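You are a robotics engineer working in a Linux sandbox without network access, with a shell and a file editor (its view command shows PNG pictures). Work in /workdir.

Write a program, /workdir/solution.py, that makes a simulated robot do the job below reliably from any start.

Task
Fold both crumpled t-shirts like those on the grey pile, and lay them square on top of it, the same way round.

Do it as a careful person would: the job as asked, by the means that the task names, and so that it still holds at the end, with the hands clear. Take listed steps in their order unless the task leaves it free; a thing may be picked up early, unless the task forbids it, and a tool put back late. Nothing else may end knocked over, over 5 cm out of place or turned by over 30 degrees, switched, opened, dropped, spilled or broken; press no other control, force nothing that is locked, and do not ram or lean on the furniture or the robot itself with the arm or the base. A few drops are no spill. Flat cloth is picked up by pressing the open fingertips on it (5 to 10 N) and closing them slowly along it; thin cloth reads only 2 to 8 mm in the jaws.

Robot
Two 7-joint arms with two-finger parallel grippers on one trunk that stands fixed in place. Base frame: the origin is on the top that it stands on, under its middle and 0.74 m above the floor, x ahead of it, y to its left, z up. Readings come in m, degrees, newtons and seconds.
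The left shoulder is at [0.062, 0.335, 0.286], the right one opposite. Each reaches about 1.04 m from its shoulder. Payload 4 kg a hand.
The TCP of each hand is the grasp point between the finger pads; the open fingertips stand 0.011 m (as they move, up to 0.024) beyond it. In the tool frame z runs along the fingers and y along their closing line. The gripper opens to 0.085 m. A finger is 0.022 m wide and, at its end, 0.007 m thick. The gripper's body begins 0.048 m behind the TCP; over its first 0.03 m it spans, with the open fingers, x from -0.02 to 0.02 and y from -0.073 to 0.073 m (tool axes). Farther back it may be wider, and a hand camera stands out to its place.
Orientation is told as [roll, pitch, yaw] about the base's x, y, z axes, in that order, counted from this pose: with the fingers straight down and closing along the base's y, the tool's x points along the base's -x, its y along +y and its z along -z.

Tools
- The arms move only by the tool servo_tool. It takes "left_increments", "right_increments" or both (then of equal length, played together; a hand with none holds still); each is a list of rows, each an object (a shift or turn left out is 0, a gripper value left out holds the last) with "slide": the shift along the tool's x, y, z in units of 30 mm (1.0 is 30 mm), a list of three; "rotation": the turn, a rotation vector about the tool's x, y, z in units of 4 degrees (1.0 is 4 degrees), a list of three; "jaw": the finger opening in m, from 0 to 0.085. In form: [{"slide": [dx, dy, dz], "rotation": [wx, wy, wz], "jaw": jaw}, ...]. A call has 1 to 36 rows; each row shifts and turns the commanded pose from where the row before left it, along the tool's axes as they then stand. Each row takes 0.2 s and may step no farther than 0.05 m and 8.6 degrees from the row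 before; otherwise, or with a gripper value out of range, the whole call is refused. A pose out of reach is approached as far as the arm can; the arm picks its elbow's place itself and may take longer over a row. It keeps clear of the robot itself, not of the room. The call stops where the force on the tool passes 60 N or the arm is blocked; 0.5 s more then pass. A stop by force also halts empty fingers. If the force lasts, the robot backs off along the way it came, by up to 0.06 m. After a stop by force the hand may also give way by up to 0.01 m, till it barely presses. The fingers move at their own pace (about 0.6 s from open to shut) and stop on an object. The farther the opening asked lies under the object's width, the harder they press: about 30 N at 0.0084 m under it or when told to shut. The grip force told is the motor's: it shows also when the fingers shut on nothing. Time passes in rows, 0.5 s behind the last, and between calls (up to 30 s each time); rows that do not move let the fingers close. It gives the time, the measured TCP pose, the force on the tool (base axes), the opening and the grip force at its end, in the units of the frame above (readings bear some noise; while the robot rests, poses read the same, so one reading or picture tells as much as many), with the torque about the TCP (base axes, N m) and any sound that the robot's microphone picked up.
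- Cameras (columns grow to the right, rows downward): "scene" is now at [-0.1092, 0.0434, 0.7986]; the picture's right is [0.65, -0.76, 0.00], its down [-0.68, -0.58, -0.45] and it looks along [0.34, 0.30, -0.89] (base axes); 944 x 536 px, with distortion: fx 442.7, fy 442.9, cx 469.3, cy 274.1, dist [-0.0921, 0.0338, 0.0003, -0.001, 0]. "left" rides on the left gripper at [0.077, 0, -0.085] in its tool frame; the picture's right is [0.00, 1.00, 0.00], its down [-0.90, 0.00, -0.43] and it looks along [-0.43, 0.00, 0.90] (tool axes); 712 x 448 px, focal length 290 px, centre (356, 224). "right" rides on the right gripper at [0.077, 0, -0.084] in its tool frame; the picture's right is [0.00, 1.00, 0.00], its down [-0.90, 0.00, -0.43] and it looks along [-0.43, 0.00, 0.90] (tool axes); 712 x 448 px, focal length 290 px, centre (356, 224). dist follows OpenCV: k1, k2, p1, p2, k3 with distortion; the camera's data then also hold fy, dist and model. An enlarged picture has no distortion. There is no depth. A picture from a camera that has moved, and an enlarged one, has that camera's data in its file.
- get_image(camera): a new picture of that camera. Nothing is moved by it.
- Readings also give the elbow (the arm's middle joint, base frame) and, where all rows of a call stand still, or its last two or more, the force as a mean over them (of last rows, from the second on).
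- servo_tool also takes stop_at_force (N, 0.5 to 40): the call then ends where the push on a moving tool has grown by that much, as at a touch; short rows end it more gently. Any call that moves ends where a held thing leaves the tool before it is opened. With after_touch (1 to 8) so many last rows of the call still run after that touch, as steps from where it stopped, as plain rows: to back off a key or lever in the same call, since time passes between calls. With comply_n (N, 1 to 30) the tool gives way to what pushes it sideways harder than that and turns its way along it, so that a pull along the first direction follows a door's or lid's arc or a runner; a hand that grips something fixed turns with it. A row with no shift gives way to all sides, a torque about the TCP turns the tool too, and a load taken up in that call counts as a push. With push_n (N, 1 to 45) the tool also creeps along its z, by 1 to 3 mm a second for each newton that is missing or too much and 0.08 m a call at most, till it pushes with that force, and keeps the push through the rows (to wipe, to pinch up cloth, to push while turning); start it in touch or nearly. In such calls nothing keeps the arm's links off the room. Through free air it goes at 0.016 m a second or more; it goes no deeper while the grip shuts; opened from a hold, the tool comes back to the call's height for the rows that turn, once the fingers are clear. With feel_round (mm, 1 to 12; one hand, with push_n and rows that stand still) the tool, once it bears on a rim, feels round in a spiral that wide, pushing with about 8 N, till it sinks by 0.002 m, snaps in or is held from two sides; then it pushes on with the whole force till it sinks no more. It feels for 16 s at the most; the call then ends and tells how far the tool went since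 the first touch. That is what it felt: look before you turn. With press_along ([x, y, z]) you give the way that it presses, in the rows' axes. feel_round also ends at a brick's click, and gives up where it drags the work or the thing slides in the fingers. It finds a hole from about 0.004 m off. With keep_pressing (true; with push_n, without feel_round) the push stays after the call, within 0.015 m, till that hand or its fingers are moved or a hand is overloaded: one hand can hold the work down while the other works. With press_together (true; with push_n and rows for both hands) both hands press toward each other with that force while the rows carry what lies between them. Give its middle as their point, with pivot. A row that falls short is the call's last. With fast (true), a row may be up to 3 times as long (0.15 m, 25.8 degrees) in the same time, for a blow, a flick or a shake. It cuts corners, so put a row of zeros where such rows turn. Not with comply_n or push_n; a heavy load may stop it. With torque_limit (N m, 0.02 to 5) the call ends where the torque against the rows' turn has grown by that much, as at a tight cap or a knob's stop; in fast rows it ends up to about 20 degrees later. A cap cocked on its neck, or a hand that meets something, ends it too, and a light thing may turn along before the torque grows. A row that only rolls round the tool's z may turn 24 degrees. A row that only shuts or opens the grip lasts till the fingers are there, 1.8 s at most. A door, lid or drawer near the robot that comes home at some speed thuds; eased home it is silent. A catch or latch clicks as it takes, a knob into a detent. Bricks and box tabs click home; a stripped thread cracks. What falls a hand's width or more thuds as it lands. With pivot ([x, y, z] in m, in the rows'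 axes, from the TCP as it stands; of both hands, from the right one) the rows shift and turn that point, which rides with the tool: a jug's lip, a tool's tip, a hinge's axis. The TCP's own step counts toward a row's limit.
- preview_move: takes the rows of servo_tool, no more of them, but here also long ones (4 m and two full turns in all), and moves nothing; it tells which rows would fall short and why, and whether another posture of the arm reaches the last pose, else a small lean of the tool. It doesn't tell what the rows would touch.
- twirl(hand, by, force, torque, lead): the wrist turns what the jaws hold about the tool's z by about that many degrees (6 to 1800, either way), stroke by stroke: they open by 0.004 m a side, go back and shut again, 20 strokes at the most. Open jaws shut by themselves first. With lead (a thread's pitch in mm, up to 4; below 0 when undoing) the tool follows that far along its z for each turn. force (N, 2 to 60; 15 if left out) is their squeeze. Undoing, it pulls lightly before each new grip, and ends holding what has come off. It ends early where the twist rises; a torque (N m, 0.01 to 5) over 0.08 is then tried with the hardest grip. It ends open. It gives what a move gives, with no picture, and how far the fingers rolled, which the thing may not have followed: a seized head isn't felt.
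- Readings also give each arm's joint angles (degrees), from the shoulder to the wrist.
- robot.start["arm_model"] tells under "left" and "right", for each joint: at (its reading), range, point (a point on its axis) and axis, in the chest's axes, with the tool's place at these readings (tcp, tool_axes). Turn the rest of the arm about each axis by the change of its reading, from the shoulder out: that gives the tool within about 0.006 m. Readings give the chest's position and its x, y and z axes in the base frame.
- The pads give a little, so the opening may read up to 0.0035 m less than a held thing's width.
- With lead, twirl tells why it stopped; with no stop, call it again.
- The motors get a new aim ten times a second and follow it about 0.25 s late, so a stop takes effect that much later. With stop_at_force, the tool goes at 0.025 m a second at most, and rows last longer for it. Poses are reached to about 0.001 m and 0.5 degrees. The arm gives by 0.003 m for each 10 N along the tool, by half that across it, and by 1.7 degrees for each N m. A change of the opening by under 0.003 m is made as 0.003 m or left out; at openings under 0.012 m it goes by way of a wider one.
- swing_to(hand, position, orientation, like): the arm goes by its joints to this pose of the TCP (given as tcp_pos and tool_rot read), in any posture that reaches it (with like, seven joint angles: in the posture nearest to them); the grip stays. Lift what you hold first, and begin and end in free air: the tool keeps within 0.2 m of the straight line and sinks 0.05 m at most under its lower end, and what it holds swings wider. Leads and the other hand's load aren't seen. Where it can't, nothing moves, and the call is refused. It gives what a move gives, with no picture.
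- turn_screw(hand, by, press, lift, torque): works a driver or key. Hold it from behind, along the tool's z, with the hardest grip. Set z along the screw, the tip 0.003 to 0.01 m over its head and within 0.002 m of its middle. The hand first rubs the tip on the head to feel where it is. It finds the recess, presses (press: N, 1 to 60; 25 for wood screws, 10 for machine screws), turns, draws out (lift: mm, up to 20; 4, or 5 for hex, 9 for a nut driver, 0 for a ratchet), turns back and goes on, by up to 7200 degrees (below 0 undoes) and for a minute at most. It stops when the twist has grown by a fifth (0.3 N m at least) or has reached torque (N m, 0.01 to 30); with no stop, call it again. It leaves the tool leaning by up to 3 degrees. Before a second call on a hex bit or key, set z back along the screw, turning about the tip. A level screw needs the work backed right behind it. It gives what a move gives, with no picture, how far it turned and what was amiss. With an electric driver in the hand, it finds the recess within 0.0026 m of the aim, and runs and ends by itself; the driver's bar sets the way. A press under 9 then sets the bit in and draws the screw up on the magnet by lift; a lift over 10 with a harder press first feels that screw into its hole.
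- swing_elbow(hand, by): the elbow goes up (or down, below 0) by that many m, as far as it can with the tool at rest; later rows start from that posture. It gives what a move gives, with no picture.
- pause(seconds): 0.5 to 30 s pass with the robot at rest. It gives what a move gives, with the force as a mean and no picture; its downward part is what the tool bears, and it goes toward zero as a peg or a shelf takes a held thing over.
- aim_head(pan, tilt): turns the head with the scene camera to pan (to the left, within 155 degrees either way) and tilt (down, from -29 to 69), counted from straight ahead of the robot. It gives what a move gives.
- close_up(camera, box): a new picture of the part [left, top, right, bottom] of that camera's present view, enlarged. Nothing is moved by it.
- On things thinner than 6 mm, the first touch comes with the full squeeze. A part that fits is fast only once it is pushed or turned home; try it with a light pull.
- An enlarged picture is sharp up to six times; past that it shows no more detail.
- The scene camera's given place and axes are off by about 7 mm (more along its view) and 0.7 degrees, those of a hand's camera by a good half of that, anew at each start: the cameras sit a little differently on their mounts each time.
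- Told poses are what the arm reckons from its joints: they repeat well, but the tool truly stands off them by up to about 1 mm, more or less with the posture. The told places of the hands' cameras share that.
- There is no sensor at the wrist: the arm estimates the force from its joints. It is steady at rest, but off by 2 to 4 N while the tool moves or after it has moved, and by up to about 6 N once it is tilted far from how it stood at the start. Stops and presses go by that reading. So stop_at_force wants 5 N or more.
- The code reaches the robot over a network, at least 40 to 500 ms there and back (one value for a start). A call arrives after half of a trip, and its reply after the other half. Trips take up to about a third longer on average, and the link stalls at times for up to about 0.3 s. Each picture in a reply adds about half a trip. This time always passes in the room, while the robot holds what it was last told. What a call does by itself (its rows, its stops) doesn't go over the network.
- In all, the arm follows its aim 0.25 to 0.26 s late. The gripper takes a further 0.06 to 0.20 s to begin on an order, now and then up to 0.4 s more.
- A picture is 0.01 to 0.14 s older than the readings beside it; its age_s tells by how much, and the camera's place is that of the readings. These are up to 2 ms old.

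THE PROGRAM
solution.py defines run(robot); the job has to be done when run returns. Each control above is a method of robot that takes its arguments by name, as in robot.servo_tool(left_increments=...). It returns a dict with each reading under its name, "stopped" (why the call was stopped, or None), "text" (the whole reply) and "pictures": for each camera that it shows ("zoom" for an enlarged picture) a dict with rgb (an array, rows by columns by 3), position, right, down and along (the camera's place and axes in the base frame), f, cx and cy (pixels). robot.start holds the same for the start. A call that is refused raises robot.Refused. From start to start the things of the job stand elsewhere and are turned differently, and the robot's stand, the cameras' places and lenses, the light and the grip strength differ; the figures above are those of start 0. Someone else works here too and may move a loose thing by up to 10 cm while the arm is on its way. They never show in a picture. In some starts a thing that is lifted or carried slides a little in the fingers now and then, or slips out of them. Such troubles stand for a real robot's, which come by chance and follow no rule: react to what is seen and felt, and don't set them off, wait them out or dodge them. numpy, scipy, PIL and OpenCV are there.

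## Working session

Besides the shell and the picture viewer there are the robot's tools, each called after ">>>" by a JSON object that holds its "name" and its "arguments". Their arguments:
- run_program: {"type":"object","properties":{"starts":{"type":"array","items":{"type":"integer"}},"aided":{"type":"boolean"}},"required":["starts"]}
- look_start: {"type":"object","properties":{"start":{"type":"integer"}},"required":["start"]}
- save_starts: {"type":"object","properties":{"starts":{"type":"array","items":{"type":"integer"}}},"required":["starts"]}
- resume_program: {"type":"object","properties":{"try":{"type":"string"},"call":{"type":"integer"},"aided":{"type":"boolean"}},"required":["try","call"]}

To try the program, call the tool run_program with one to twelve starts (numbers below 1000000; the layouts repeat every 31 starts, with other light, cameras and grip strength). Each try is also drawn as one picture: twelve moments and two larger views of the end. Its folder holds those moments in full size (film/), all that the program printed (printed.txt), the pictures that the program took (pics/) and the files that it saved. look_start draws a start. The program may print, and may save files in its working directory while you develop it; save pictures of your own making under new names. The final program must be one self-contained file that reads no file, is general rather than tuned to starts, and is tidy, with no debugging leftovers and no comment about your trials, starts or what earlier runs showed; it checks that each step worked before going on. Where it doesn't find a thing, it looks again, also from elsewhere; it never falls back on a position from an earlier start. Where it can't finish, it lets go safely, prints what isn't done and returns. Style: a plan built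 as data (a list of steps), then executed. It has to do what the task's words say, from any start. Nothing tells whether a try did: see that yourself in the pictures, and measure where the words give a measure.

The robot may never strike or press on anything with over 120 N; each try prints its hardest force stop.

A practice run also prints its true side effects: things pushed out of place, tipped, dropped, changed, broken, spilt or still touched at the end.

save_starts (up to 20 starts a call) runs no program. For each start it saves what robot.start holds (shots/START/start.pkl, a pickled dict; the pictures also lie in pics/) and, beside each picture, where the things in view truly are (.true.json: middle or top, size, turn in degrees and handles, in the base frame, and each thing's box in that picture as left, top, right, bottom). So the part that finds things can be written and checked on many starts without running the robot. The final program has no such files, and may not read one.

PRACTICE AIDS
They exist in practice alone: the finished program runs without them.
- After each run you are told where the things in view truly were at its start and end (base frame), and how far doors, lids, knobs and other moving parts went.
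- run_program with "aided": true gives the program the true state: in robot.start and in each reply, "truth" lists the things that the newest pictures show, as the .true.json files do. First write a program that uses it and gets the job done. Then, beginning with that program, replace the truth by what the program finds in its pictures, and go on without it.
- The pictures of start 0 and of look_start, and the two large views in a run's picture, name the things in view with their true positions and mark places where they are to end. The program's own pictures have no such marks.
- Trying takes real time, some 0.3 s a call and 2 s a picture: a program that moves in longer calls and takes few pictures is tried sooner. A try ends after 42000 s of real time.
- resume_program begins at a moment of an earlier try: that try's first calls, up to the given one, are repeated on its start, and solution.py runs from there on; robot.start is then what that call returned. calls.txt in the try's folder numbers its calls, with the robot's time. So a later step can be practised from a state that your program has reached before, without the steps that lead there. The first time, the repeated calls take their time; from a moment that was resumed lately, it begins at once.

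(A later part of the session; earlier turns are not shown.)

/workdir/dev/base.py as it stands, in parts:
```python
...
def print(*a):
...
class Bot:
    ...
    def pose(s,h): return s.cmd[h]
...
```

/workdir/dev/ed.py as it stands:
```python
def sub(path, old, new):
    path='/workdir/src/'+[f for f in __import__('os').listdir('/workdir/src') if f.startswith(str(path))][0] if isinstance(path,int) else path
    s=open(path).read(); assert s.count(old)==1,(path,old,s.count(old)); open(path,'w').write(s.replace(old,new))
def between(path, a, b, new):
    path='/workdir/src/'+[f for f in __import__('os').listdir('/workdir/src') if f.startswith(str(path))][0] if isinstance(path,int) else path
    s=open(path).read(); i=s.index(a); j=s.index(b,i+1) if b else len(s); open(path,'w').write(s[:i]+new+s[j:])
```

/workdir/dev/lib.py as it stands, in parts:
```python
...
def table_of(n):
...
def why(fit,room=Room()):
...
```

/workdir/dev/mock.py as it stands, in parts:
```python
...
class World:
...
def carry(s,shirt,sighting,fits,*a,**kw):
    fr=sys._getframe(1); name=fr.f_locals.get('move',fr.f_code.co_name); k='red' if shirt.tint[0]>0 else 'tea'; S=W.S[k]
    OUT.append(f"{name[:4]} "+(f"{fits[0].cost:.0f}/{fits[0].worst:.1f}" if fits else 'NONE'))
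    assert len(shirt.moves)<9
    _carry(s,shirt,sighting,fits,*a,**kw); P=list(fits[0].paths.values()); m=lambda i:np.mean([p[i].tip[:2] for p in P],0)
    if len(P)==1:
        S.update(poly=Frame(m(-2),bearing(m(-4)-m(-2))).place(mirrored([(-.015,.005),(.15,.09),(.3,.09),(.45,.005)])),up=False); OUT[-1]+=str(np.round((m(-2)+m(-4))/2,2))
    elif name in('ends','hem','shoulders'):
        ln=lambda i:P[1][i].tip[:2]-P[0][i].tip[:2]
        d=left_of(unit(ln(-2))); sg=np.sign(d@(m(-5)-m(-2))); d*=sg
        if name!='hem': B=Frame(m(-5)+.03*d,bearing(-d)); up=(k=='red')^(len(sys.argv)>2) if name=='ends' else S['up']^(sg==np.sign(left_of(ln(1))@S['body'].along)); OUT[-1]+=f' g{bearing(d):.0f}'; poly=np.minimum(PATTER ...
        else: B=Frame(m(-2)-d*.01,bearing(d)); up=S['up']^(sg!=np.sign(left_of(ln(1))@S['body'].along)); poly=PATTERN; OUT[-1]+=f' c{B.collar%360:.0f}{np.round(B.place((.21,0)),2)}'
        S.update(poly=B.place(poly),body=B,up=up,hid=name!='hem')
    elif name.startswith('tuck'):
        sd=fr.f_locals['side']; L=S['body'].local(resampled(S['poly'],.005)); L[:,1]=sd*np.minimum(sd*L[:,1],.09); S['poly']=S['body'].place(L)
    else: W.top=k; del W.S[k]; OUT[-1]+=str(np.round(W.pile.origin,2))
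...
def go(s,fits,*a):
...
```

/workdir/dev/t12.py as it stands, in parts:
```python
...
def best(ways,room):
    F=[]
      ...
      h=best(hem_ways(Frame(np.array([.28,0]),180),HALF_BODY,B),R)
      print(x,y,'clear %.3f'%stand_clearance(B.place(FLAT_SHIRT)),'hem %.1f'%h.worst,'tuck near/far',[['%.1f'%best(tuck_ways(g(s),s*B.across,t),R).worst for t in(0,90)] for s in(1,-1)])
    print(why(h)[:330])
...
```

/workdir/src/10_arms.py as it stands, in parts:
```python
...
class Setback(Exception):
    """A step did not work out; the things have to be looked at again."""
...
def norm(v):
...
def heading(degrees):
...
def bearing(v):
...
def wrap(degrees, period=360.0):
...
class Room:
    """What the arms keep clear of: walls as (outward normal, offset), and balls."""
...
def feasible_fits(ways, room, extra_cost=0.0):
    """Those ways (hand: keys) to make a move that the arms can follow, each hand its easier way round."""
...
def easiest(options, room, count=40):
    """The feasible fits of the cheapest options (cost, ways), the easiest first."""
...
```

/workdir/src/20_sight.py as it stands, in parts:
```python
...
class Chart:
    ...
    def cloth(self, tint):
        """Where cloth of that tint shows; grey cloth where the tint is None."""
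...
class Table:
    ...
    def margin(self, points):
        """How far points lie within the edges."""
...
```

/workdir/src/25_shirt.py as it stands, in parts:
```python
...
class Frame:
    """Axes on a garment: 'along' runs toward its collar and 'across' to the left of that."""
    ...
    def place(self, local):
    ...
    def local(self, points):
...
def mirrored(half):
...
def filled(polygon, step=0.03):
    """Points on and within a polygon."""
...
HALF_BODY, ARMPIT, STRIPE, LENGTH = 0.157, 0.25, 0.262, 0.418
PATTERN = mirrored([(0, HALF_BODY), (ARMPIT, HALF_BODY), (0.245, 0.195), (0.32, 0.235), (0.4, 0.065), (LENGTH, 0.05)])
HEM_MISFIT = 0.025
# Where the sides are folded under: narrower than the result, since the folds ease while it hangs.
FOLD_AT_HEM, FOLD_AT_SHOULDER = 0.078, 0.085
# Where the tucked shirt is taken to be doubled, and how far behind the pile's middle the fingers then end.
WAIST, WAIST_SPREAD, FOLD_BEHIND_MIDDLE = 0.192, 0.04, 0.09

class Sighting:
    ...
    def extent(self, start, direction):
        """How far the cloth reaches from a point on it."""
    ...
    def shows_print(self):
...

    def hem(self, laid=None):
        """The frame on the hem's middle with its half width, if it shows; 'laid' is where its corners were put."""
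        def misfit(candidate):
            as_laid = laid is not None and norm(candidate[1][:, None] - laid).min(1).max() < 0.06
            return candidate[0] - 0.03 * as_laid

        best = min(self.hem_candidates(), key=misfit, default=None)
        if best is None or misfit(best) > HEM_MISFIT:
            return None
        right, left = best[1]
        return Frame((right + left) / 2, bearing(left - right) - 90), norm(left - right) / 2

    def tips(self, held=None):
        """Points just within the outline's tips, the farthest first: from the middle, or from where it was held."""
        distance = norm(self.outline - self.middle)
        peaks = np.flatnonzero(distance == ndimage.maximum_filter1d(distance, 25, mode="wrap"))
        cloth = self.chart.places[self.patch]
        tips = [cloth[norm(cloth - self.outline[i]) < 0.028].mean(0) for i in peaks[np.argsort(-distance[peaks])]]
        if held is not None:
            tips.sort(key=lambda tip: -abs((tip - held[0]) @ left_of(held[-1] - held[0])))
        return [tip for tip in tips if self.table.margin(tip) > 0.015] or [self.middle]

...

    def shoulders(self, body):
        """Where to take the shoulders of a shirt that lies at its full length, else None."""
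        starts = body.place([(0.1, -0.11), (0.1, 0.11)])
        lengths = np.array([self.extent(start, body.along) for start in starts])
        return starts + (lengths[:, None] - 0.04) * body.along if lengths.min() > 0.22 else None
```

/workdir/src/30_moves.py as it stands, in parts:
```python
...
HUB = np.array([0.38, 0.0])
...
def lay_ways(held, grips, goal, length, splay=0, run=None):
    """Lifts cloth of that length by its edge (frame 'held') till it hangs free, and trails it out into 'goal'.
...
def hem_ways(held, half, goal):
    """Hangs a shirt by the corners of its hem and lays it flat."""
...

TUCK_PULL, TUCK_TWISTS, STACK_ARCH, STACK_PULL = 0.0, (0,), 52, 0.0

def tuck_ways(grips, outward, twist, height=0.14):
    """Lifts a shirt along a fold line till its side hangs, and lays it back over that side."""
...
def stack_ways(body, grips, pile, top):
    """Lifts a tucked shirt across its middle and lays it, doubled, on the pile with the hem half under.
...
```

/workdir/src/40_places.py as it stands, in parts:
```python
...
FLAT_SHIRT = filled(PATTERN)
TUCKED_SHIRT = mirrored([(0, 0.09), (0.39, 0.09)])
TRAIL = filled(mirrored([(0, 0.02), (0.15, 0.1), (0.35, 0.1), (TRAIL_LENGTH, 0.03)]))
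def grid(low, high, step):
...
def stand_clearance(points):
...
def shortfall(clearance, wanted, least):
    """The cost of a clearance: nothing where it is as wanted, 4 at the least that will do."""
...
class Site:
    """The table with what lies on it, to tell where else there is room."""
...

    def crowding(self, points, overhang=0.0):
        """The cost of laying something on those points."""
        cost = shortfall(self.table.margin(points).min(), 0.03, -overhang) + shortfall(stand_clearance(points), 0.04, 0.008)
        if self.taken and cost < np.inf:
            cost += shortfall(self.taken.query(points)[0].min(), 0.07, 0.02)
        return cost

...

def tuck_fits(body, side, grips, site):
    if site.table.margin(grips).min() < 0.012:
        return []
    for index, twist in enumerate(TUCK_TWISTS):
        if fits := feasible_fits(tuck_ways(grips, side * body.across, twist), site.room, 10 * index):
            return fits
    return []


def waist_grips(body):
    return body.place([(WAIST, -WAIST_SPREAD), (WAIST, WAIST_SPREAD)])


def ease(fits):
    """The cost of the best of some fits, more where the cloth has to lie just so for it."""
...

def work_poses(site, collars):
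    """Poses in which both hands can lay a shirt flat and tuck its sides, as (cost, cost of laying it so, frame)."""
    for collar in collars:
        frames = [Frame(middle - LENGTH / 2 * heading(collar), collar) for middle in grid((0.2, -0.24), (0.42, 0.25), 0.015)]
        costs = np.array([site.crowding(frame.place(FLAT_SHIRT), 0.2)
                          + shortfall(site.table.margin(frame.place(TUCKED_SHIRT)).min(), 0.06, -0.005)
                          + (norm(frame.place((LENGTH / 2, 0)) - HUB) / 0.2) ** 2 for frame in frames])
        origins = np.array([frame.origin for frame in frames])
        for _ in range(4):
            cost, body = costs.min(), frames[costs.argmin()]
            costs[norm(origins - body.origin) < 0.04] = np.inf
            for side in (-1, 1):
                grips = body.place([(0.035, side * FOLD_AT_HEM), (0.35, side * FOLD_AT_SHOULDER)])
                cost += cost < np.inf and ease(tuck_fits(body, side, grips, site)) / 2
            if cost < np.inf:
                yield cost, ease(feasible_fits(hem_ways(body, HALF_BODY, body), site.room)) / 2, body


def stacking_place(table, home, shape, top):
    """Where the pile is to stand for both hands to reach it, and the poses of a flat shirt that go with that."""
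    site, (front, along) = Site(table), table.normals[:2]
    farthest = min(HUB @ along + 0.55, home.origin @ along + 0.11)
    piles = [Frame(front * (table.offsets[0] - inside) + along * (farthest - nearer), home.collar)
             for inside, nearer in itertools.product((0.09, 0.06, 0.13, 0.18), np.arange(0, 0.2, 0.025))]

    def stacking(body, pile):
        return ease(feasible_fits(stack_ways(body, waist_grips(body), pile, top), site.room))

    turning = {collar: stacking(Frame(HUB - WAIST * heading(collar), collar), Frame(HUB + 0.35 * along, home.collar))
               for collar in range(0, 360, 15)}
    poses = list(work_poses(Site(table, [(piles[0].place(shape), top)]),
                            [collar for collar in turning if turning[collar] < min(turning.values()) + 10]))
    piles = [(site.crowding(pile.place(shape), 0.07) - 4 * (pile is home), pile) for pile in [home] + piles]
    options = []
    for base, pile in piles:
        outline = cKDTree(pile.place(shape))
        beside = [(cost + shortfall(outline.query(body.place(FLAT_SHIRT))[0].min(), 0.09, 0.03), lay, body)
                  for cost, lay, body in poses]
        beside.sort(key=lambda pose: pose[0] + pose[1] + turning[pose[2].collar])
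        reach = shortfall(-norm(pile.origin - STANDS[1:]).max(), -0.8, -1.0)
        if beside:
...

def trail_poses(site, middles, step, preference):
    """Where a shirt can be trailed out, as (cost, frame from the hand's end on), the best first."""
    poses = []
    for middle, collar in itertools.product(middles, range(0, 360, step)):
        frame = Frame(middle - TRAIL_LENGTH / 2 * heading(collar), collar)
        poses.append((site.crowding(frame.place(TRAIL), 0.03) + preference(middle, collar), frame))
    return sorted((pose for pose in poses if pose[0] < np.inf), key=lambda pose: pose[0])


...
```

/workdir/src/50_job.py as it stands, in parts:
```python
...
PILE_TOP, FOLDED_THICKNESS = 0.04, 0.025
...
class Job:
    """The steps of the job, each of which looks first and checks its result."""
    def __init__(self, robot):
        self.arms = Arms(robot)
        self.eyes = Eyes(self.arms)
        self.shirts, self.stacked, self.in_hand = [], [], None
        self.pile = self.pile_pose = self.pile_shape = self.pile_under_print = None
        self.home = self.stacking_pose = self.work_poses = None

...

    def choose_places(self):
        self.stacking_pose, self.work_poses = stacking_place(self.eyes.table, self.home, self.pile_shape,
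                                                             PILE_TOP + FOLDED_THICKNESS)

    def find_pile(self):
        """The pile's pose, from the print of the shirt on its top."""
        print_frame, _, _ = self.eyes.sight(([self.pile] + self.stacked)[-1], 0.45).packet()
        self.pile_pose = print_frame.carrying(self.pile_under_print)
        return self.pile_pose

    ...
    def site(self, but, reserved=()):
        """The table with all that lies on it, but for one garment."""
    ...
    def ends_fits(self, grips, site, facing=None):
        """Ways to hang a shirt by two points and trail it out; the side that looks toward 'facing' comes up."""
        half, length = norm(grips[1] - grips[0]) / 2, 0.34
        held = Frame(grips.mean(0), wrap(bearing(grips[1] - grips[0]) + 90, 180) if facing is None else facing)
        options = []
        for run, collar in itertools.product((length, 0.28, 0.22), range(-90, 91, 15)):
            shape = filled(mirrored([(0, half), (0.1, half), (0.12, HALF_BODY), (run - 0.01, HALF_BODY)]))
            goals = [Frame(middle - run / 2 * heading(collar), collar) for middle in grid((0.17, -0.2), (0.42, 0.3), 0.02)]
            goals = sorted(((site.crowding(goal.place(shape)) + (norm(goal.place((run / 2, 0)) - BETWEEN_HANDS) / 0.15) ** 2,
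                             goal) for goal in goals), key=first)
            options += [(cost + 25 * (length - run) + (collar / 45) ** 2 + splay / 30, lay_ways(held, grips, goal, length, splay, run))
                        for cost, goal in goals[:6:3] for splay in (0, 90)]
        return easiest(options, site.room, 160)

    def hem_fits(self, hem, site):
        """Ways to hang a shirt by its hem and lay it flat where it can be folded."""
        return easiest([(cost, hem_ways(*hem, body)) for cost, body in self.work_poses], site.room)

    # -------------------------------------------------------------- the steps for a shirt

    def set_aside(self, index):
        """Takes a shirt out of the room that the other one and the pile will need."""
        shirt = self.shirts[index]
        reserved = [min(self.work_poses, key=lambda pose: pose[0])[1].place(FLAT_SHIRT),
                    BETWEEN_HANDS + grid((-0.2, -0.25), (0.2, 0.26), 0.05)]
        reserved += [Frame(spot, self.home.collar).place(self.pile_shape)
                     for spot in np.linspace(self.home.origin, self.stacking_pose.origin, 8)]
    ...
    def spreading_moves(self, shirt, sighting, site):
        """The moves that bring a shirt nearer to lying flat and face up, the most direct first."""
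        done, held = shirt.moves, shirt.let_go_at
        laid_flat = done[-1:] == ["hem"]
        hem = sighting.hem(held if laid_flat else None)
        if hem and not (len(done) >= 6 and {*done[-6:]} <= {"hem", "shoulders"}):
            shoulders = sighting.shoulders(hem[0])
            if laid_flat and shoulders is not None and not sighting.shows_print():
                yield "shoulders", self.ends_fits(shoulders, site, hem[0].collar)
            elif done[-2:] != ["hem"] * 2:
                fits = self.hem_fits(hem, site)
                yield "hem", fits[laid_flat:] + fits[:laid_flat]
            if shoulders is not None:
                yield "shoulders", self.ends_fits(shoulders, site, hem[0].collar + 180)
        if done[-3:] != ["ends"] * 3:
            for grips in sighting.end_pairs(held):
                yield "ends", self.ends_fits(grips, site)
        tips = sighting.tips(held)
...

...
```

```bash
cd /workdir && python3 - <<'E'
exec(open('dev/ed.py').read())
sub(25,"(0.245, 0.195), (0.32, 0.235)","(0.255, 0.19), (0.32, 0.215)")
sub(25,"FOLD_AT_HEM, FOLD_AT_SHOULDER = 0.078, 0.085","FOLD_AT_HEM, FOLD_AT_SHOULDER = 0.088, 0.074")
sub(40,"TUCKED_SHIRT = mirrored([(0, 0.09), (0.39, 0.09)])","TUCKED_SHIRT = filled(mirrored([(0.035, FOLD_AT_HEM), (0.35, FOLD_AT_SHOULDER)]))")
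between(40,"def tuck_fits(","def waist_grips",'''def tuck_fits(body, side, grips, site):
    for index, twist in enumerate(TUCK_TWISTS):
        if site.table.margin(grips).min() > (0.002 if twist else 0.014):
            if fits := feasible_fits(tuck_ways(grips, side * body.across, twist), site.room, 6 * index):
                return fits
    return []


''')
sub(30,"0.0, (0,), 52, 0.0","0.0, (0, 90), 52, 0.0")
between(40,"def work_poses(","def trail_poses",'''def work_poses(site, collars):
    """Poses in which both hands can lay a shirt flat and tuck its sides, as (cost, cost of laying it so, frame)."""
    def cramped(body):
        tucked = body.place(TUCKED_SHIRT)
        return (site.crowding(body.place(FLAT_SHIRT), 0.2) + shortfall(site.table.margin(tucked).min(), 0.05, 0.004)
                + shortfall(stand_clearance(tucked), 0.13, 0.07) + (norm(tucked.mean(0) - HUB) / 0.2) ** 2)

    for collar, y in itertools.product(collars, np.arange(-0.24, 0.25, 0.03)):
        body = min((Frame((x, y) - LENGTH / 2 * heading(collar), collar) for x in np.arange(0.2, 0.42, 0.005)), key=cramped)
        cost = cramped(body)
        for side in (-1, 1):
            grips = body.place([(0.035, side * FOLD_AT_HEM), (0.35, side * FOLD_AT_SHOULDER)])
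            cost += cost < np.inf and ease(tuck_fits(body, side, grips, site)) / 2
        if cost < np.inf and (fits := feasible_fits(hem_ways(body, HALF_BODY, body), site.room)):
            yield cost, ease(fits) / 2, body


def stacking_place(table, home, shape, top):
    """Where the pile is to stand for both hands to reach it, and the poses of a flat shirt that go with that."""
    site, (front, along) = Site(table), table.normals[:2]

    def stacking(body, pile):
        return ease(feasible_fits(stack_ways(body, waist_grips(body), pile, top), site.room))

    def at_hub(collar):
        return Frame(HUB - WAIST * heading(collar), collar)

    turning = {collar: stacking(at_hub(collar), Frame(HUB + 0.35 * along, home.collar)) for collar in range(0, 360, 15)}
    easy = min(turning, key=turning.get)
    poses = list(work_poses(site, [collar for collar in turning if turning[collar] < turning[easy] + 12]))
    piles = [Frame(front * (table.offsets[0] - inside) + along * (HUB @ along + aside), home.collar)
             for inside in (0.05, 0.07, 0.095, 0.13, 0.18) for aside in np.arange(0.25, 0.56, 0.025)]
    options = []
    for pile in [home] + piles:
        outline = cKDTree(pile.place(shape))
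        beside = [(cost + shortfall(outline.query(body.place(FLAT_SHIRT))[0].min(), 0.09, 0.025), lay, body)
                  for cost, lay, body in poses]
        beside = sorted((pose for pose in beside if pose[0] < np.inf),
                        key=lambda pose: pose[0] + pose[1] + turning[pose[2].collar])
        cost = site.crowding(pile.place(shape), 0.07) + 4 * (pile is not home) + 5 * norm(pile.origin - home.origin)
        if beside and cost < np.inf:
            costs = ([cost + lay for cost, lay, _ in beside] + [25] * 3)[:4]
            options.append((cost + (costs[0] + np.mean(costs) + stacking(at_hub(easy), pile)) / 2, pile, beside[:10]))
    for _, pile, beside in sorted(options, key=first)[:8]:
        beside = [(cost + stacking(body, pile) / 2, body) for cost, _, body in beside]
        least = min(map(first, beside))
        if least < np.inf:
            return pile, [(cost - least, body) for cost, body in beside if cost < np.inf]
    raise Setback("there is no room to fold a shirt within reach of both hands")


''')
E
cat > dev/t8.py <<'E'
exec(open('/workdir/dev/mock.py').read().split("COL=dict")[0])
for n in eval(sys.argv[1]):
    W=World(n); t=time.time(); shape=filled(mirrored([(-.112,.093),(.112,.093)]))
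    try: P,ws=stacking_place(W.table,W.pile,shape,.065)
    except Setback: print(n,'NONE'); continue
    ws.sort(key=first); f=feasible_fits(stack_ways(ws[0][1],waist_grips(ws[0][1]),P,.065),Room(W.table.walls))[0]
    print(n,'%.0fs'%(time.time()-t),P.origin,'in %.2f'%W.table.margin(P.origin),'%.0f/%.1f'%(f.cost,f.worst),len(ws),*['%.0f:c%d%s'%(c,b.collar,b.place((.209,0)).round(2)) for c,b in ws[:4]],flush=True)
E
export OMP_NUM_THREADS=1; (python3 dev/t8.py 7,6,13,0 >/tmp/m1 2>&1 & python3 dev/t8.py 23,1,28,27 > /tmp/m2 2>&1; wait); cat /tmp/m1 /tmp/m2
```

```text
7 NONE
6 41s [0.265 0.525] in 0.09 15/0.9 2 0:c90[0.24 0.06] 1:c90[0.24 0.03]
13 78s [0.28  0.525] in 0.13 12/0.7 9 0:c90[0.27 0.09] 0:c90[0.26 0.06] 1:c90[0.28 0.12] 1:c90[0.26 0.03]
0 127s [0.33  0.475] in 0.13 8/0.4 10 0:c105[0.28 0.03] 1:c90[0.26 0.03] 1:c105[0.3 0. ] 1:c90[0.26 0.06]
23 162s [0.33  0.475] in 0.18 8/0.3 8 0:c105[0.3  0.03] 0:c105[0.31 0.  ] 0:c105[ 0.32 -0.03] 1:c120[0.31 0.06]
1 64s [0.688 0.363] in 0.13 9/0.3 10 0:c135[0.34 0.15] 0:c135[0.36 0.18] 1:c120[0.33 0.15] 1:c120[0.3  0.12]
28 72s [0.329 0.188] in 0.18 10/0.3 9 0:c270[ 0.36 -0.21] 0:c270[ 0.36 -0.24] 1:c255[ 0.34 -0.21] 2:c285[ 0.32 -0.21]
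27 73s [0.329 0.175] in 0.18 10/0.4 7 0:c270[ 0.36 -0.21] 0:c270[ 0.36 -0.24] 2:c255[ 0.34 -0.21] 3:c255[ 0.36 -0.24]
```

```bash
cd /workdir && cat > dev/t13.py <<'E'
__name__='x'; exec(open('/workdir/dev/t12.py').read())
T=table_of(7); print(T.offsets); site=Site(T); R=site.room
if sys.argv[1]=='a':
 for c in(90,270):
  for x in(.215,):
    for y in np.arange(-.09,.1,.03):
      B=Frame(np.array([x,y])-.209*heading(c),c); g=lambda s:B.place([(.035,s*.088),(.35,s*.074)])
      h=best(hem_ways(B,HALF_BODY,B),R); h2=best(hem_ways(Frame(np.array([.28,0]),180),HALF_BODY,B),R)
      print(c,x,round(y,2),'clear %.3f'%stand_clearance(B.place(FLAT_SHIRT)),'hem %.1f %.1f'%(h.worst,h2.worst),[['%.1f'%best(tuck_ways(g(s),s*B.across,t),R).worst for t in(0,90)] for s in(1,-1)],__import__('re').sub(r' roll.*?\] lean.*?\]','',why(h2)))
else:
 for x in(.24,.26):
  for y in(.25,.3,.45,.5,.55,.6):
    B=Frame(np.array([.215,-.18]),90); h=best(stack_ways(B,waist_grips(B),Frame(np.array([x,y]),180),.065),R); print(x,y,__import__('re').sub(r' roll.*?\] ',' ',why(h)))
E
export OMP_NUM_THREADS=1; (python3 dev/t13.py a >/tmp/m1 2>&1 & python3 dev/t13.py b > /tmp/m2 2>&1; wait); cat /tmp/m1 /tmp/m2
```

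```text
[0.309 1.125 0.482 0.465]
90 0.215 -0.09 clear -0.038 hem 1.5 1.4 [['0.9', '1.0'], ['0.2', '0.1']] 57.4/1.43 l j6@3.0=0.1 ; r fix0@11.0=1.4 ; gap b11@11.0=0.035
90 0.215 -0.06 clear -0.026 hem 1.0 0.7 [['0.6', '0.8'], ['0.1', '0.1']] 4.6/0.71 l j6@3.0=0.1 ; r cam@11.0=0.7 ; gap b11@11.0=0.030
90 0.215 -0.03 clear -0.015 hem 0.6 0.5 [['0.3', '1.0'], ['0.1', '0.1']] 3.2/0.51 l j2@7.0=0.2 ; r near@11.0=0.3 ; gap b12@6.0=0.029
90 0.215 0.0 clear 0.010 hem 1.1 1.0 [['0.3', '1.3'], ['0.1', '0.1']] 13.6/1.03 l j6@6.0=1.0 ; r fix8@6.0=0.5 ; gap b12@6.0=0.005
90 0.215 0.03 clear 0.010 hem 1.3 1.3 [['0.3', '0.3'], ['0.1', '0.1']] 39.5/1.25 l j6@6.0=1.3 ; r fix0@9.0=0.4 ; gap b12@6.0=0.012
90 0.215 0.06 clear 0.010 hem 1.5 1.5 [['0.3', '0.4'], ['0.1', '0.1']] 67.0/1.45 l j6@6.0=1.5 ; r fix0@9.0=0.9 ; gap b13@6.0=0.001
90 0.215 0.09 clear 0.010 hem 1.7 1.7 [['0.5', '0.6'], ['0.2', '0.1']] 108.6/1.75 l j6@6.0=1.6 ; r fix0@9.0=1.1 ; gap b13@6.0=-0.014
270 0.215 -0.09 clear 0.010 hem 2.2 2.1 [['0.2', '0.1'], ['0.5', '0.6']] 156.4/2.14 l fix0@9.0=1.1 ; r j6@6.0=2.1 ; gap b0@6.0=-0.023
270 0.215 -0.06 clear 0.010 hem 1.8 1.5 [['0.1', '0.1'], ['0.3', '0.4']] 69.6/1.53 l fix0@9.0=0.9 ; r j6@6.0=0.3 ; gap b0@6.0=-0.008
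270 0.215 -0.03 clear 0.010 hem 1.4 1.3 [['0.1', '0.1'], ['0.3', '0.3']] 47.4/1.33 l fix8@6.0=0.5 ; r j6@6.0=1.3 ; gap b0@6.0=0.011
270 0.215 0.0 clear 0.010 hem 1.1 1.0 [['0.1', '0.1'], ['0.3', '1.3']] 12.9/1.02 l fix8@6.0=0.5 ; r j6@6.0=1.0 ; gap b3@6.0=0.005
270 0.215 0.03 clear -0.011 hem 0.6 0.5 [['0.1', '0.1'], ['0.3', '1.0']] 3.2/0.51 l near@11.0=0.3 ; r j2@7.0=0.2 ; gap b3@6.0=0.029
270 0.215 0.06 clear -0.029 hem 1.0 0.7 [['0.1', '0.1'], ['0.6', '0.8']] 4.7/0.71 l cam@11.0=0.7 ; r j6@3.0=0.1 ; gap b3@6.0=0.030
270 0.215 0.09 clear -0.040 hem 1.5 1.4 [['0.2', '0.1'], ['0.9', '1.0']] 60.3/1.42 l fix0@11.0=1.4 ; r j6@3.0=0.1 ; gap b11@11.0=0.015
[0.309 1.125 0.482 0.465]
0.24 0.25 31.8/1.17 l fix0@8.0=1.2 lean[23, 25, 29, 34, 32, 33, 37, 42, 42, 41, 28, 27, 26] ; r fix4@1.0=0.3 lean[20, 17, 21, 20, 20, 20, 23, 29, 29, 30, 27, 27, 26] ; gap b4@1.0=0.028
0.24 0.3 64.5/1.44 l fix0@8.0=1.4 lean[23, 25, 30, 35, 34, 34, 36, 38, 38, 36, 26, 25, 25] ; r fix4@1.0=0.3 lean[20, 17, 21, 20, 19, 21, 25, 33, 35, 34, 29, 28, 27] ; gap b15@8.0=0.001
0.24 0.45 86.4/1.55 l cam@1.0=0.2 lean[23, 25, 30, 37, 37, 38, 34, 22, 23, 24, 23, 23, 21] ; r fix0@6.5=0.5 lean[20, 17, 21, 19, 19, 27, 48, 59, 58, 53, 32, 31, 31] ; gap b15@6.5=-0.009
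0.24 0.5 74.5/1.50 l cam@1.0=0.2 lean[23, 25, 30, 36, 36, 36, 29, 14, 15, 18, 19, 18, 15] ; r fix0@6.0=0.5 lean[20, 17, 21, 20, 22, 34, 55, 54, 52, 48, 34, 33, 36] ; gap b15@6.0=-0.008
0.24 0.55 56.7/1.35 l cam@1.0=0.2 lean[23, 25, 30, 35, 35, 34, 24, 9, 10, 12, 14, 13, 10] ; r fix4@1.0=0.3 lean[20, 17, 21, 21, 25, 40, 57, 49, 47, 43, 37, 38, 42] ; gap b14@6.0=-0.003
0.24 0.6 61.4/1.39 l cam@1.0=0.2 lean[23, 25, 29, 34, 34, 32, 20, 3, 3, 5, 7, 6, 2] ; r far@7.0=0.4 lean[20, 17, 21, 21, 26, 45, 57, 53, 52, 48, 44, 46, 50] ; gap b14@5.5=-0.005
0.26 0.25 11.1/0.67 l fix0@8.0=0.7 lean[23, 25, 29, 34, 32, 33, 36, 40, 40, 37, 28, 27, 26] ; r fix4@1.0=0.4 lean[20, 17, 21, 21, 20, 19, 20, 24, 25, 25, 25, 25, 25] ; gap b4@1.0=0.028
0.26 0.3 13.2/0.87 l fix0@8.0=0.9 lean[23, 25, 29, 34, 33, 33, 35, 36, 35, 32, 26, 25, 25] ; r fix4@1.0=0.3 lean[20, 17, 21, 20, 20, 20, 22, 29, 29, 29, 27, 26, 26] ; gap b15@8.0=0.011
0.26 0.45 28.1/1.08 l cam@1.0=0.2 lean[23, 25, 30, 36, 36, 36, 31, 20, 21, 23, 23, 22, 20] ; r fix4@1.0=0.3 lean[20, 17, 21, 19, 20, 27, 45, 54, 53, 48, 32, 31, 31] ; gap b15@6.5=0.004
0.26 0.5 25.3/1.07 l cam@1.0=0.2 lean[23, 25, 30, 35, 35, 34, 27, 14, 15, 17, 19, 18, 15] ; r fix4@1.0=0.3 lean[20, 17, 21, 20, 22, 32, 51, 51, 48, 43, 33, 33, 36] ; gap b15@6.0=0.004
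0.26 0.55 22.8/1.05 l cam@1.0=0.2 lean[23, 25, 29, 34, 34, 32, 22, 9, 10, 12, 13, 13, 9] ; r fix4@1.0=0.3 lean[20, 17, 21, 21, 24, 38, 54, 47, 45, 42, 37, 38, 43] ; gap b14@6.0=0.005
0.26 0.6 34.8/1.16 l cam@1.0=0.2 lean[23, 25, 29, 33, 33, 30, 18, 3, 3, 5, 6, 5, 2] ; r fix4@1.0=0.4 lean[20, 17, 21, 22, 26, 42, 55, 52, 51, 48, 45, 47, 51] ; gap b14@5.5=0.002
```

```bash
cd /workdir && python3 - <<'E'
exec(open('dev/ed.py').read())
between(40,"    def crowding(","        if self.taken and",'''    def crowding(self, points, overhang=0.0, berth=0.008):
        """The cost of laying something on those points, by the table's edges, the robot's stands and the things."""
        cost = (shortfall(self.table.margin(points).min(), 0.03, -overhang)
                + shortfall(stand_clearance(points), 0.04, berth))
''')
between(40,"def work_poses(","        for side in (-1, 1):\n            grips = body.place",'''def work_poses(site, collars):
    """Poses in which both hands can lay a shirt flat and tuck its sides, as (cost, cost of laying it so, frame)."""
    def cramped(body):
        tucked = body.place(TUCKED_SHIRT)
        return (site.crowding(body.place(FLAT_SHIRT), 0.2, -0.02) + shortfall(site.table.margin(tucked).min(), 0.05, 0.004)
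                + shortfall(stand_clearance(tucked), 0.13, 0.07) + (norm(tucked.mean(0) - HUB) / 0.2) ** 2)

    bodies = [min((Frame((x, y) - LENGTH / 2 * heading(collar), collar) for x in np.arange(0.2, 0.42, 0.005)), key=cramped)
              for collar, y in itertools.product(collars, np.arange(-0.24, 0.25, 0.03))]
    for body in sorted(bodies, key=lambda body: cramped(body) + collars[body.collar])[:60]:
        cost = cramped(body)
''')
between(40,"    poses = list(work_poses(site, [collar","    options = []\n    for pile in [home]",'''    farthest = min(HUB @ along + 0.55, home.origin @ along + 0.05)
    piles = [Frame(front * (table.offsets[0] - inside) + along * (farthest - nearer), home.collar)
             for inside in (0.095, 0.05, 0.07, 0.13, 0.18) for nearer in np.arange(0, 0.2, 0.025)]
    poses = list(work_poses(Site(table, [(piles[0].place(shape), top)]), turning))
''')
sub(25,"0.192, 0.04, 0.09","0.192, 0.042, 0.09")
sub(30,"0.0, (0, 90), 52, 0.0","0.0, (0, 90), 44, 0.005")
E
export OMP_NUM_THREADS=1; (python3 dev/t8.py 7,6,13,0 >/tmp/m1 2>&1 & python3 dev/t8.py 23,1,28,27 > /tmp/m2 2>&1; wait); cat /tmp/m1 /tmp/m2;  (timeout 400 python3 dev/mock.py 6,13 > /tmp/m1 2>&1 & timeout 400 python3 dev/mock.py 28,5,1 > /tmp/m2 2>&1; wait); cat /tmp/m1 /tmp/m2
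```

```text
7 18s [0.259 0.525] in 0.05 18/0.9 1 0:c270[0.21 0.03]
6 52s [0.265 0.525] in 0.09 15/1.0 3 0:c270[ 0.24 -0.06] 2:c270[0.25 0.03] 3:c285[0.23 0.03]
13 51s [0.28  0.525] in 0.13 11/0.7 10 0:c90[0.26 0.06] 0:c90[0.27 0.09] 1:c90[0.26 0.03] 1:c90[0.28 0.12]
0 52s [0.33  0.475] in 0.13 6/0.3 10 0:c105[0.28 0.03] 1:c105[0.29 0.  ] 1:c90[0.26 0.03] 1:c90[0.26 0.06]
23 50s [0.33  0.475] in 0.18 6/0.3 8 0:c105[0.3  0.03] 0:c105[0.31 0.  ] 0:c105[ 0.32 -0.03] 0:c120[0.3  0.06]
1 43s [0.653 0.328] in 0.13 6/0.2 10 0:c135[0.34 0.15] 0:c120[0.27 0.09] 1:c120[0.3  0.12] 1:c90[0.27 0.09]
28 42s [0.329 0.188] in 0.18 8/0.5 8 0:c270[ 0.35 -0.21] 0:c270[ 0.35 -0.24] 1:c255[ 0.34 -0.21] 2:c255[ 0.35 -0.24]
27 40s [0.329 0.175] in 0.18 8/0.4 6 0:c270[ 0.35 -0.21] 0:c270[ 0.35 -0.24] 2:c255[ 0.35 -0.24] 2:c255[ 0.34 -0.21]
6 88s 125 set_ 15/0.9[-0.16 -0.48] | haul 4/0.4[0.21 0.04] | ends 11/0.2 g0 | haul 2/0.7[0.23 0.01] | ends 7/0.3 g0 | haul 2/0.7 | LOOP FAIL
13 107s 262 set_ 16/0.7[-0.16  0.72] | haul 3/0.5[0.29 0.04] | ends 5/0.3 g0 | hem 4/0.7 c90[0.26 0.06] | shou 6/0.5 g15 | hem 5/1.0 c90[0.26 0.06] | tuck 1/0.2 | tuck 0/0.1 | tow l0/0.0 | stac 11/0.7[0.28 0.52] | haul 8/0.8[0.33 0.08] | ends 5/0.3 g-0 | pus r4/0.9 | pus l7/0.5 END
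28 105s 211 haul 4/0.4[ 0.32 -0.22] | ends 7/0.5 g15 | hem 4/0.3 c270[ 0.35 -0.21] | shou 6/0.3 g-75 | hem 10/1.0 c270[ 0.35 -0.21] | tuck 1/0.4 | tuck 0/0.1 | stac 8/0.5[0.33 0.19] | haul 5/0.7[ 0.32 -0.22] | tuck 2/0.4 END
5 87s 134 set_ 4/0.4[0.38 0.66] | haul 2/0.3[0.25 0.04] | ends 3/0.4 g-45 | hem 2/0.6 c135[0.34 0.15] | shou 4/0.1 g75 | haul 3/0.5[0.33 0.08] | ends 2/0.1 g-45 | haul 3/0.5 | LOOP FAIL
1 87s 134 set_ 3/0.2[0.4  0.61] | haul 2/0.3[0.25 0.04] | ends 3/0.4 g-45 | hem 2/0.6 c135[0.34 0.15] | shou 4/0.1 g75 | haul 3/0.5[0.33 0.08] | ends 2/0.1 g-45 | haul 3/0.5 | LOOP FAIL
```

```bash
cd /workdir && python3 - <<'E'
exec(open('dev/ed.py').read())
sub(40,"def trail_poses(",'''def unfolding_poses(site, bodies):
    """Where to trail out a shirt held by its sleeves, so that its hem can be taken from there to a work pose.

    Gives (cost, frame on the line that is held, length that there is room for).
    """
    for run, collar in itertools.product((SLEEVES_TO_HEM, 0.29, 0.24), range(-120, 121, 15)):
        shape = filled(mirrored([(0, 0.215), (0.06, 0.215), (0.1, HALF_BODY), (run - 0.03, HALF_BODY)]))
        goals = [Frame(middle - run / 2 * heading(collar), collar) for middle in grid((0.17, -0.26), (0.42, 0.3), 0.0125)]
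        costs = np.array([site.crowding(goal.place(shape)) + (norm(goal.place((run / 2, 0)) - HUB) / 0.2) ** 2
                          + shortfall(goal.origin[0], 0.16, 0.07) for goal in goals])
        origins = np.array([goal.origin for goal in goals])
        for _ in range(2):
            cost, goal = costs.min() + 40 * (SLEEVES_TO_HEM - run), goals[costs.argmin()]
            costs[norm(origins - goal.origin) < 0.05] = np.inf
            hem = Frame(goal.place((run - 0.045, 0)), collar + 180)
            if cost < np.inf and (fits := easiest([(extra, hem_ways(hem, HALF_BODY, body)) for extra, body in bodies], site.room, 5)):
                yield cost + ease(fits) / 2, goal, run


def trail_poses(''')
sub(25,"HEM_MISFIT = 0.025\n","SLEEVES_TO_HEM, HEM_MISFIT = 0.34, 0.025\n")
between(50,"        half, length = norm(grips[1] - grips[0]) / 2, 0.34","    def hem_fits",'''        held = Frame(grips.mean(0), wrap(bearing(grips[1] - grips[0]) + 90, 180) if facing is None else facing)
        return easiest([(cost + splay / 30, lay_ways(held, grips, goal, SLEEVES_TO_HEM, splay, run))
                        for cost, goal, run in self.unfolding_poses for splay in (0, 90)], site.room, 100)

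''')
sub(50,"self.home = self.stacking_pose = self.work_poses = None","self.home = self.stacking_pose = self.work_poses = self.unfolding_poses = None")
between(50,"    def choose_places(self):","    def find_pile",'''    def choose_places(self):
        table, top = self.eyes.table, PILE_TOP + FOLDED_THICKNESS
        self.stacking_pose, self.work_poses = stacking_place(table, self.home, self.pile_shape, top)
        site = Site(table, [(self.stacking_pose.place(self.pile_shape), top)])
        self.unfolding_poses = list(unfolding_poses(site, self.work_poses))

''')
s=open('dev/mock.py').read()
s=s.replace("B=Frame(m(-5)+.03*d,","B=Frame(m(-5)+.005*d,")
open('dev/mock.py','w').write(s)
s=open('dev/t8.py').read()
s+='''    t=time.time(); U=sorted(unfolding_poses(Site(W.table,[(P.place(shape),.065)]),ws),key=first); print('   %.0fs'%(time.time()-t),len(U),*{g.collar:'%.0f:g%d/%.2f%s'%(c,g.collar,r,g.origin.round(2)) for c,g,r in U[::-1]}.values(),flush=True)
'''
open('dev/t8.py','w').write(s)
E
export OMP_NUM_THREADS=1; (python3 dev/t8.py 7,6,23 >/tmp/m1 2>&1 & python3 dev/t8.py 1,28 > /tmp/m2 2>&1; wait); cat /tmp/m1 /tmp/m2
```

```text
7 18s [0.259 0.525] in 0.05 18/0.9 1 0:c270[0.21 0.03]
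   4s 2 11:g0/0.24[0.09 0.  ]
6 51s [0.265 0.525] in 0.09 15/1.0 3 0:c270[ 0.24 -0.06] 2:c270[0.25 0.03] 3:c285[0.23 0.03]
   32s 7 14:g-15/0.24[ 0.1  -0.02] 14:g45/0.24[ 0.09 -0.26] 8:g0/0.24[ 0.13 -0.05] 10:g15/0.24[ 0.1  -0.05]
23 44s [0.33  0.475] in 0.18 6/0.3 8 0:c105[0.3  0.03] 0:c105[0.31 0.  ] 0:c105[ 0.32 -0.03] 0:c120[0.3  0.06]
   195s 82 2:g-105/0.34[0.28 0.09] 12:g90/0.29[ 0.26 -0.19] 2:g-45/0.34[0.15 0.02] 2:g-120/0.34[0.29 0.02] 1:g-90/0.34[0.26 0.17] 2:g75/0.34[ 0.25 -0.22] 2:g60/0.34[ 0.2  -0.23] 2:g45/0.34[ 0.16 -0.04] 2:g30/0.34[ 0.15 -0.08] 2:g15/0.34[ 0.14 -0.04] 1:g0/0.34[0.16 0.  ] 1:g-75/0.34[0.25 0.18] 3:g-60/0.34[0.2  0.01] 1:g-15/0.34[0.14 0.05] 1:g-30/0.34[0.14 0.06]
1 45s [0.653 0.328] in 0.13 6/0.2 10 0:c135[0.34 0.15] 0:c120[0.27 0.09] 1:c120[0.3  0.12] 1:c90[0.27 0.09]
   180s 74 4:g-90/0.29[0.28 0.24] 5:g75/0.34[0.24 0.1 ] 3:g60/0.34[0.21 0.04] 2:g45/0.34[0.2  0.03] 2:g-120/0.34[0.38 0.24] 2:g-75/0.34[0.24 0.25] 2:g30/0.34[0.16 0.02] 3:g-105/0.34[0.35 0.28] 2:g15/0.34[0.19 0.12] 2:g0/0.34[0.15 0.14] 2:g-15/0.34[0.16 0.17] 1:g-60/0.34[0.22 0.22] 1:g-30/0.34[0.2 0.2] 1:g-45/0.34[0.22 0.2 ]
28 41s [0.329 0.188] in 0.18 8/0.5 8 0:c270[ 0.35 -0.21] 0:c270[ 0.35 -0.24] 1:c255[ 0.34 -0.21] 2:c255[ 0.35 -0.24]
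   169s 80 10:g-45/0.24[ 0.24 -0.09] 13:g-105/0.29[ 0.28 -0.04] 8:g-120/0.34[ 0.29 -0.01] 8:g105/0.24[ 0.28 -0.2 ] 9:g-30/0.24[ 0.23 -0.2 ] 9:g120/0.34[ 0.32 -0.33] 7:g90/0.24[ 0.26 -0.24] 6:g-75/0.34[ 0.25 -0.07] 7:g-15/0.29[ 0.19 -0.17] 5:g-60/0.34[ 0.2  -0.08] 3:g0/0.34[ 0.16 -0.18] 3:g30/0.34[ 0.15 -0.27] 3:g45/0.34[ 0.16 -0.31] 3:g15/0.34[ 0.14 -0.2 ] 3:g60/0.34[ 0.2  -0.31] 3:g75/0.34[ 0.25 -0.3 ]
```

```bash
cd /workdir && python3 - <<'E'
exec(open('dev/ed.py').read())
between(40,"def unfolding_poses(","    for run, collar in",'''def unfolding_poses(site):
    """Where to trail out a shirt held by its sleeves: (cost, frame on the held line, length there is room for)."""
''')
sub(40,"(SLEEVES_TO_HEM, 0.29, 0.24)","(SLEEVES_TO_HEM, 0.3, 0.26, 0.22)")
between(40,"            hem = Frame(goal.place((run - 0.045, 0))","def trail_poses(",'''            yield cost, goal, run


''')
sub(50," = self.work_poses = self.unfolding_poses = None"," = self.work_poses = None")
between(50,"    def choose_places(self):","    def find_pile",'''    def choose_places(self):
        self.stacking_pose, self.work_poses = stacking_place(self.eyes.table, self.home, self.pile_shape,
                                                             PILE_TOP + FOLDED_THICKNESS)

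''')
between(50,"        return easiest([(cost + splay / 30","    # -------------------------------------------------------------- the steps for a shirt",'''
        def ways(goal, run):
            layings = [paths for splay in (0, 90) for paths in lay_ways(held, grips, goal, SLEEVES_TO_HEM, splay, run)]
            hem = Frame(goal.place((run - 0.045, 0)), goal.collar + 180)
            if layings and any(feasible_fits(hem_ways(hem, HALF_BODY, body), site.room) for _, body in self.work_poses[:4]):
                yield from layings

        return easiest([(cost + (goal.collar / 60) ** 2, ways(goal, run)) for cost, goal, run in unfolding_poses(site)],
                       site.room, 60)

    def hem_fits(self, hem, site):
        """Ways to hang a shirt by its hem and lay it flat where it can be folded."""
        return easiest([(cost, hem_ways(*hem, body)) for cost, body in self.work_poses], site.room)

''')
s=open('dev/t8.py').read(); open('dev/t8.py','w').write(s[:s.index("    t=time.time(); U=")])
E
export OMP_NUM_THREADS=1;  (timeout 550 python3 dev/mock.py 6,7,27,30 > /tmp/m1 2>&1 & timeout 550 python3 dev/mock.py 5,1,18,22 > /tmp/m2 2>&1; wait); cat /tmp/m1 /tmp/m2
```

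```text
6 146s 125 set_ 15/0.9[-0.16 -0.48] | haul 4/0.4[0.21 0.04] | ends 9/0.2 g0 | haul 2/0.7[0.23 0.01] | ends 9/0.3 g0 | haul 2/0.7 | LOOP FAIL
7 70s 128 set_ 24/0.9[-0.16  0.66] | haul 5/0.4[0.21 0.12] | ends 14/0.3 g0 | haul 3/0.3[0.24 0.03] | ends 12/0.4 g-0 | haul 3/0.3[ 0.24 -0.03] | ends 12/0.4 g0 | haul 3/0.3 | LOOP FAIL
27 123s 215 haul 4/0.3[ 0.33 -0.24] | ends 2/0.2 g30 | hem 4/0.3 c270[ 0.35 -0.21] | shou 5/0.2 g-75 | hem 9/1.0 c270[ 0.35 -0.21] | tuck 2/0.4 | tuck 0/0.1 | stac 8/0.4[0.33 0.18] | haul 4/0.3[ 0.29 -0.24] | ends 3/0.3 g0 | hem 5/0.4 c270[ 0.35 -0.21] | stac 8/0.5[0.33 0.18] END
30 124s 123 haul 4/0.6[ 0.25 -0.2 ] | ends 4/0.1 g0 | hem 4/0.3 c270[ 0.31 -0.15] | ends 4/0.6 g60 | hem 3/0.2 c270[ 0.31 -0.15] | hem 3/0.2 | LOOP FAIL
5 94s 141 set_ 4/0.4[0.38 0.66] | haul 2/0.3[0.25 0.04] | ends 2/0.2 g-15 | hem 2/0.6 c135[0.34 0.15] | shou 5/0.2 g60 | hem 3/0.4 c135[0.36 0.18] | tuck 1/0.2 | tuck 0/0.1 | tow NONE | ! the arms find no way to  FAIL
1 137s 232 set_ 3/0.2[0.4  0.61] | haul 2/0.3[0.25 0.04] | ends 2/0.4 g-45 | hem 2/0.6 c135[0.34 0.15] | shou 5/0.2 g60 | hem 3/0.6 c135[0.36 0.18] | tuck 1/0.2 | tuck 0/0.1 | tow l0/0.0 | stac 6/0.2[0.67 0.35] | ends 7/0.8 g-75 | tuck 1/0.1 | stac 7/0.2[0.67 0.35] | pus l0/0.1 END
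18 171s 223 haul 2/0.3[ 0.29 -0.16] | ends 2/0.3 g15 | hem 3/0.2 c270[ 0.3  -0.09] | shou 4/0.6 g-0 | hem 4/0.6 c270[ 0.3  -0.09] | tuck 1/0.2 | tuck 0/0.1 | stac 9/0.5[0.33 0.28] | haul 3/0.4[ 0.21 -0.12] | ends 3/0.4 g15 END
```

```bash
cd /workdir && python3 - <<'E'
exec(open('dev/ed.py').read())
between(25,"    def shoulders(self, body):",None,'''    def frame_from(self, ends):
        """The frame on the line between two points, looking toward the cloth."""
        frame = Frame(ends.mean(0), bearing(ends[1] - ends[0]) - 90)
        return Frame(frame.origin, frame.collar + 180 * (frame.local(self.middle)[0] < 0))

    def shoulders(self, body):
        """Where to take the shoulders of a shirt that lies at its full length, else None."""
        for half in (0.11, 0.095, 0.08, 0.065):
            starts = body.place([(0.1, -half), (0.1, half)])
            lengths = np.array([self.extent(start, body.along) for start in starts])
            grips = starts + (lengths[:, None] - 0.04) * body.along
            if lengths.min() > 0.22 and self.table.margin(grips).min() > 0.01:
                return grips
        return None
''')
between(25,"        right, left = best[1]","    def tips(","        return self.frame_from(best[1]), norm(best[1][1] - best[1][0]) / 2\n\n")
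between(50,'        laid_flat = done[-1:]','        if done[-3:] != ["ends"]','''        laid_flat = done[-1:] == ["hem"] and held is not None
        hem = sighting.hem(held if laid_flat else None)
        if (hem or laid_flat) and not (len(done) >= 6 and {*done[-6:]} <= {"hem", "shoulders"}):
            body = sighting.frame_from(held) if laid_flat else hem[0]
            shoulders = sighting.shoulders(body)
            if laid_flat and shoulders is not None and not sighting.shows_print():
                yield "shoulders", self.ends_fits(shoulders, site, body.collar)
            elif hem and done[-2:] != ["hem"] * 2:
                fits = self.hem_fits(hem, site)
                yield "hem", fits[laid_flat:] + fits[:laid_flat]
            if shoulders is not None:
                yield "shoulders", self.ends_fits(shoulders, site, body.collar + 180)
''')
s=open('dev/mock.py').read()
s=s.replace("for n in eval(sys.argv[1]):","""_hf=Job.hem_fits
def hf(s,hem,site):
    f=_hf(s,hem,site)
    if not f:
        __name__='x'; G=dict(__name__='x'); exec(open('/workdir/dev/t12.py').read(),G)
        OUT.append(f'NOHEM{hem[0].origin.round(2)}c{hem[0].collar:.0f} '+__import__('re').sub(r' roll.*?\\] lean.*?\\]','',why(G['best'](hem_ways(*hem,s.work_poses[0][1]),site.room),site.room)))
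    return f
Job.hem_fits=hf
for n in eval(sys.argv[1]):""").replace("len(shirt.moves)<9","len(shirt.moves)<7")
open('dev/mock.py','w').write(s)
E
export OMP_NUM_THREADS=1;  (timeout 550 python3 dev/mock.py 7,30 > /tmp/m1 2>&1 & timeout 550 python3 dev/mock.py 6, > /tmp/m2 2>&1; wait); cat /tmp/m1 /tmp/m2
```

```text
7 58s 103 set_ 24/0.9[-0.16  0.66] | haul 5/0.4[0.21 0.12] | ends 14/0.3 g0 | NOHEM[0.07 0.  ]c-0 104.3/1.79 r j6@6.0=1.8 ; l near@1.0=0.4 ; gap b3@11.0=0.020 | haul 3/0.3[0.24 0.03] | ends 12/0.4 g-0 | NOHEM[0.07 0.  ]c0 569.5/1.77 r j6@6.0=1.8 ; l cam@1.0=0.4 ; gap b3@11.0=0.020 | haul 3/0.3[ 0.24 -0.03] | ends 12/0.4 g0 | haul 3/0.3 | LOOP FAIL
30 272s 95 haul 4/0.6[ 0.25 -0.2 ] | ends 4/0.1 g0 | hem 4/0.3 c270[ 0.31 -0.15] | shou 10/1.0 g-1 | NOHEM[ 0.18 -0.16]c-1 263.6/1.79 r j6@6.0=1.8 ; l far@6.0=0.2 ; gap b6@8.0=0.032 | ends 6/0.6 g0 | hem 4/0.4 c270[ 0.31 -0.15] | shou 10/1.0 | LOOP FAIL
6 126s 100 set_ 15/0.9[-0.16 -0.48] | haul 4/0.4[0.21 0.04] | ends 9/0.2 g0 | NOHEM[0.12 0.  ]c-0 351.2/1.65 r far@6.0=0.2 ; l j6@6.0=1.6 ; gap b15@12.0=0.028 | haul 2/0.7[0.23 0.01] | ends 9/0.3 g0 | haul 2/0.7 | LOOP FAIL
```

```bash
cd /workdir && python3 - <<'E'
exec(open('dev/ed.py').read())
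between(25,"    def hem(self, laid=None):","        best = min(self.hem_cand",'''    def hem(self, held=None, by_hem=False):
        """The frame on the hem's middle with its half width, if it shows; 'held' is where the shirt was let go."""
        def misfit(candidate):
            as_held = held is not None and norm(candidate[1][:, None] - held).min(1).max() < 0.08
            return candidate[0] + as_held * (-0.03 if by_hem else 0.015)

''')
sub(50,"sighting.hem(held if laid_flat else None)","sighting.hem(held, laid_flat)")
E
export OMP_NUM_THREADS=1;  (timeout 550 python3 dev/mock.py 30, > /tmp/m1 2>&1 & timeout 550 python3 dev/mock.py 6,7 > /tmp/m2 2>&1; wait); cat /tmp/m1 /tmp/m2
```

```text
30 139s 238 haul 4/0.6[ 0.25 -0.2 ] | ends 4/0.1 g0 | hem 4/0.3 c270[ 0.31 -0.15] | shou 10/1.0 g-1 | hem 4/0.5 c270[ 0.31 -0.15] | tuck 3/0.5 | tuck 0/0.1 | tow l0/0.0 | stac 9/0.3[0.33 0.25] | haul 3/0.6[ 0.29 -0.16] | ends 5/0.3 g60 | hem 3/0.2 c270[ 0.31 -0.15] | pus l0/0.1 END
6 94s 106 set_ 15/0.9[-0.16 -0.48] | haul 4/0.4[0.21 0.04] | ends 9/0.2 g0 | hem 3/0.6 c90[0.24 0.  ] | shou 7/0.5 g-0 | hem 3/0.6 | LOOP FAIL
7 45s 107 set_ 24/0.9[-0.16  0.66] | haul 5/0.4[0.21 0.12] | ends 14/0.3 g0 | hem 3/0.5 c270[0.21 0.03] | shou 14/0.6 g-1 | ends 14/0.7 g0 | hem 3/0.5 | LOOP FAIL
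```

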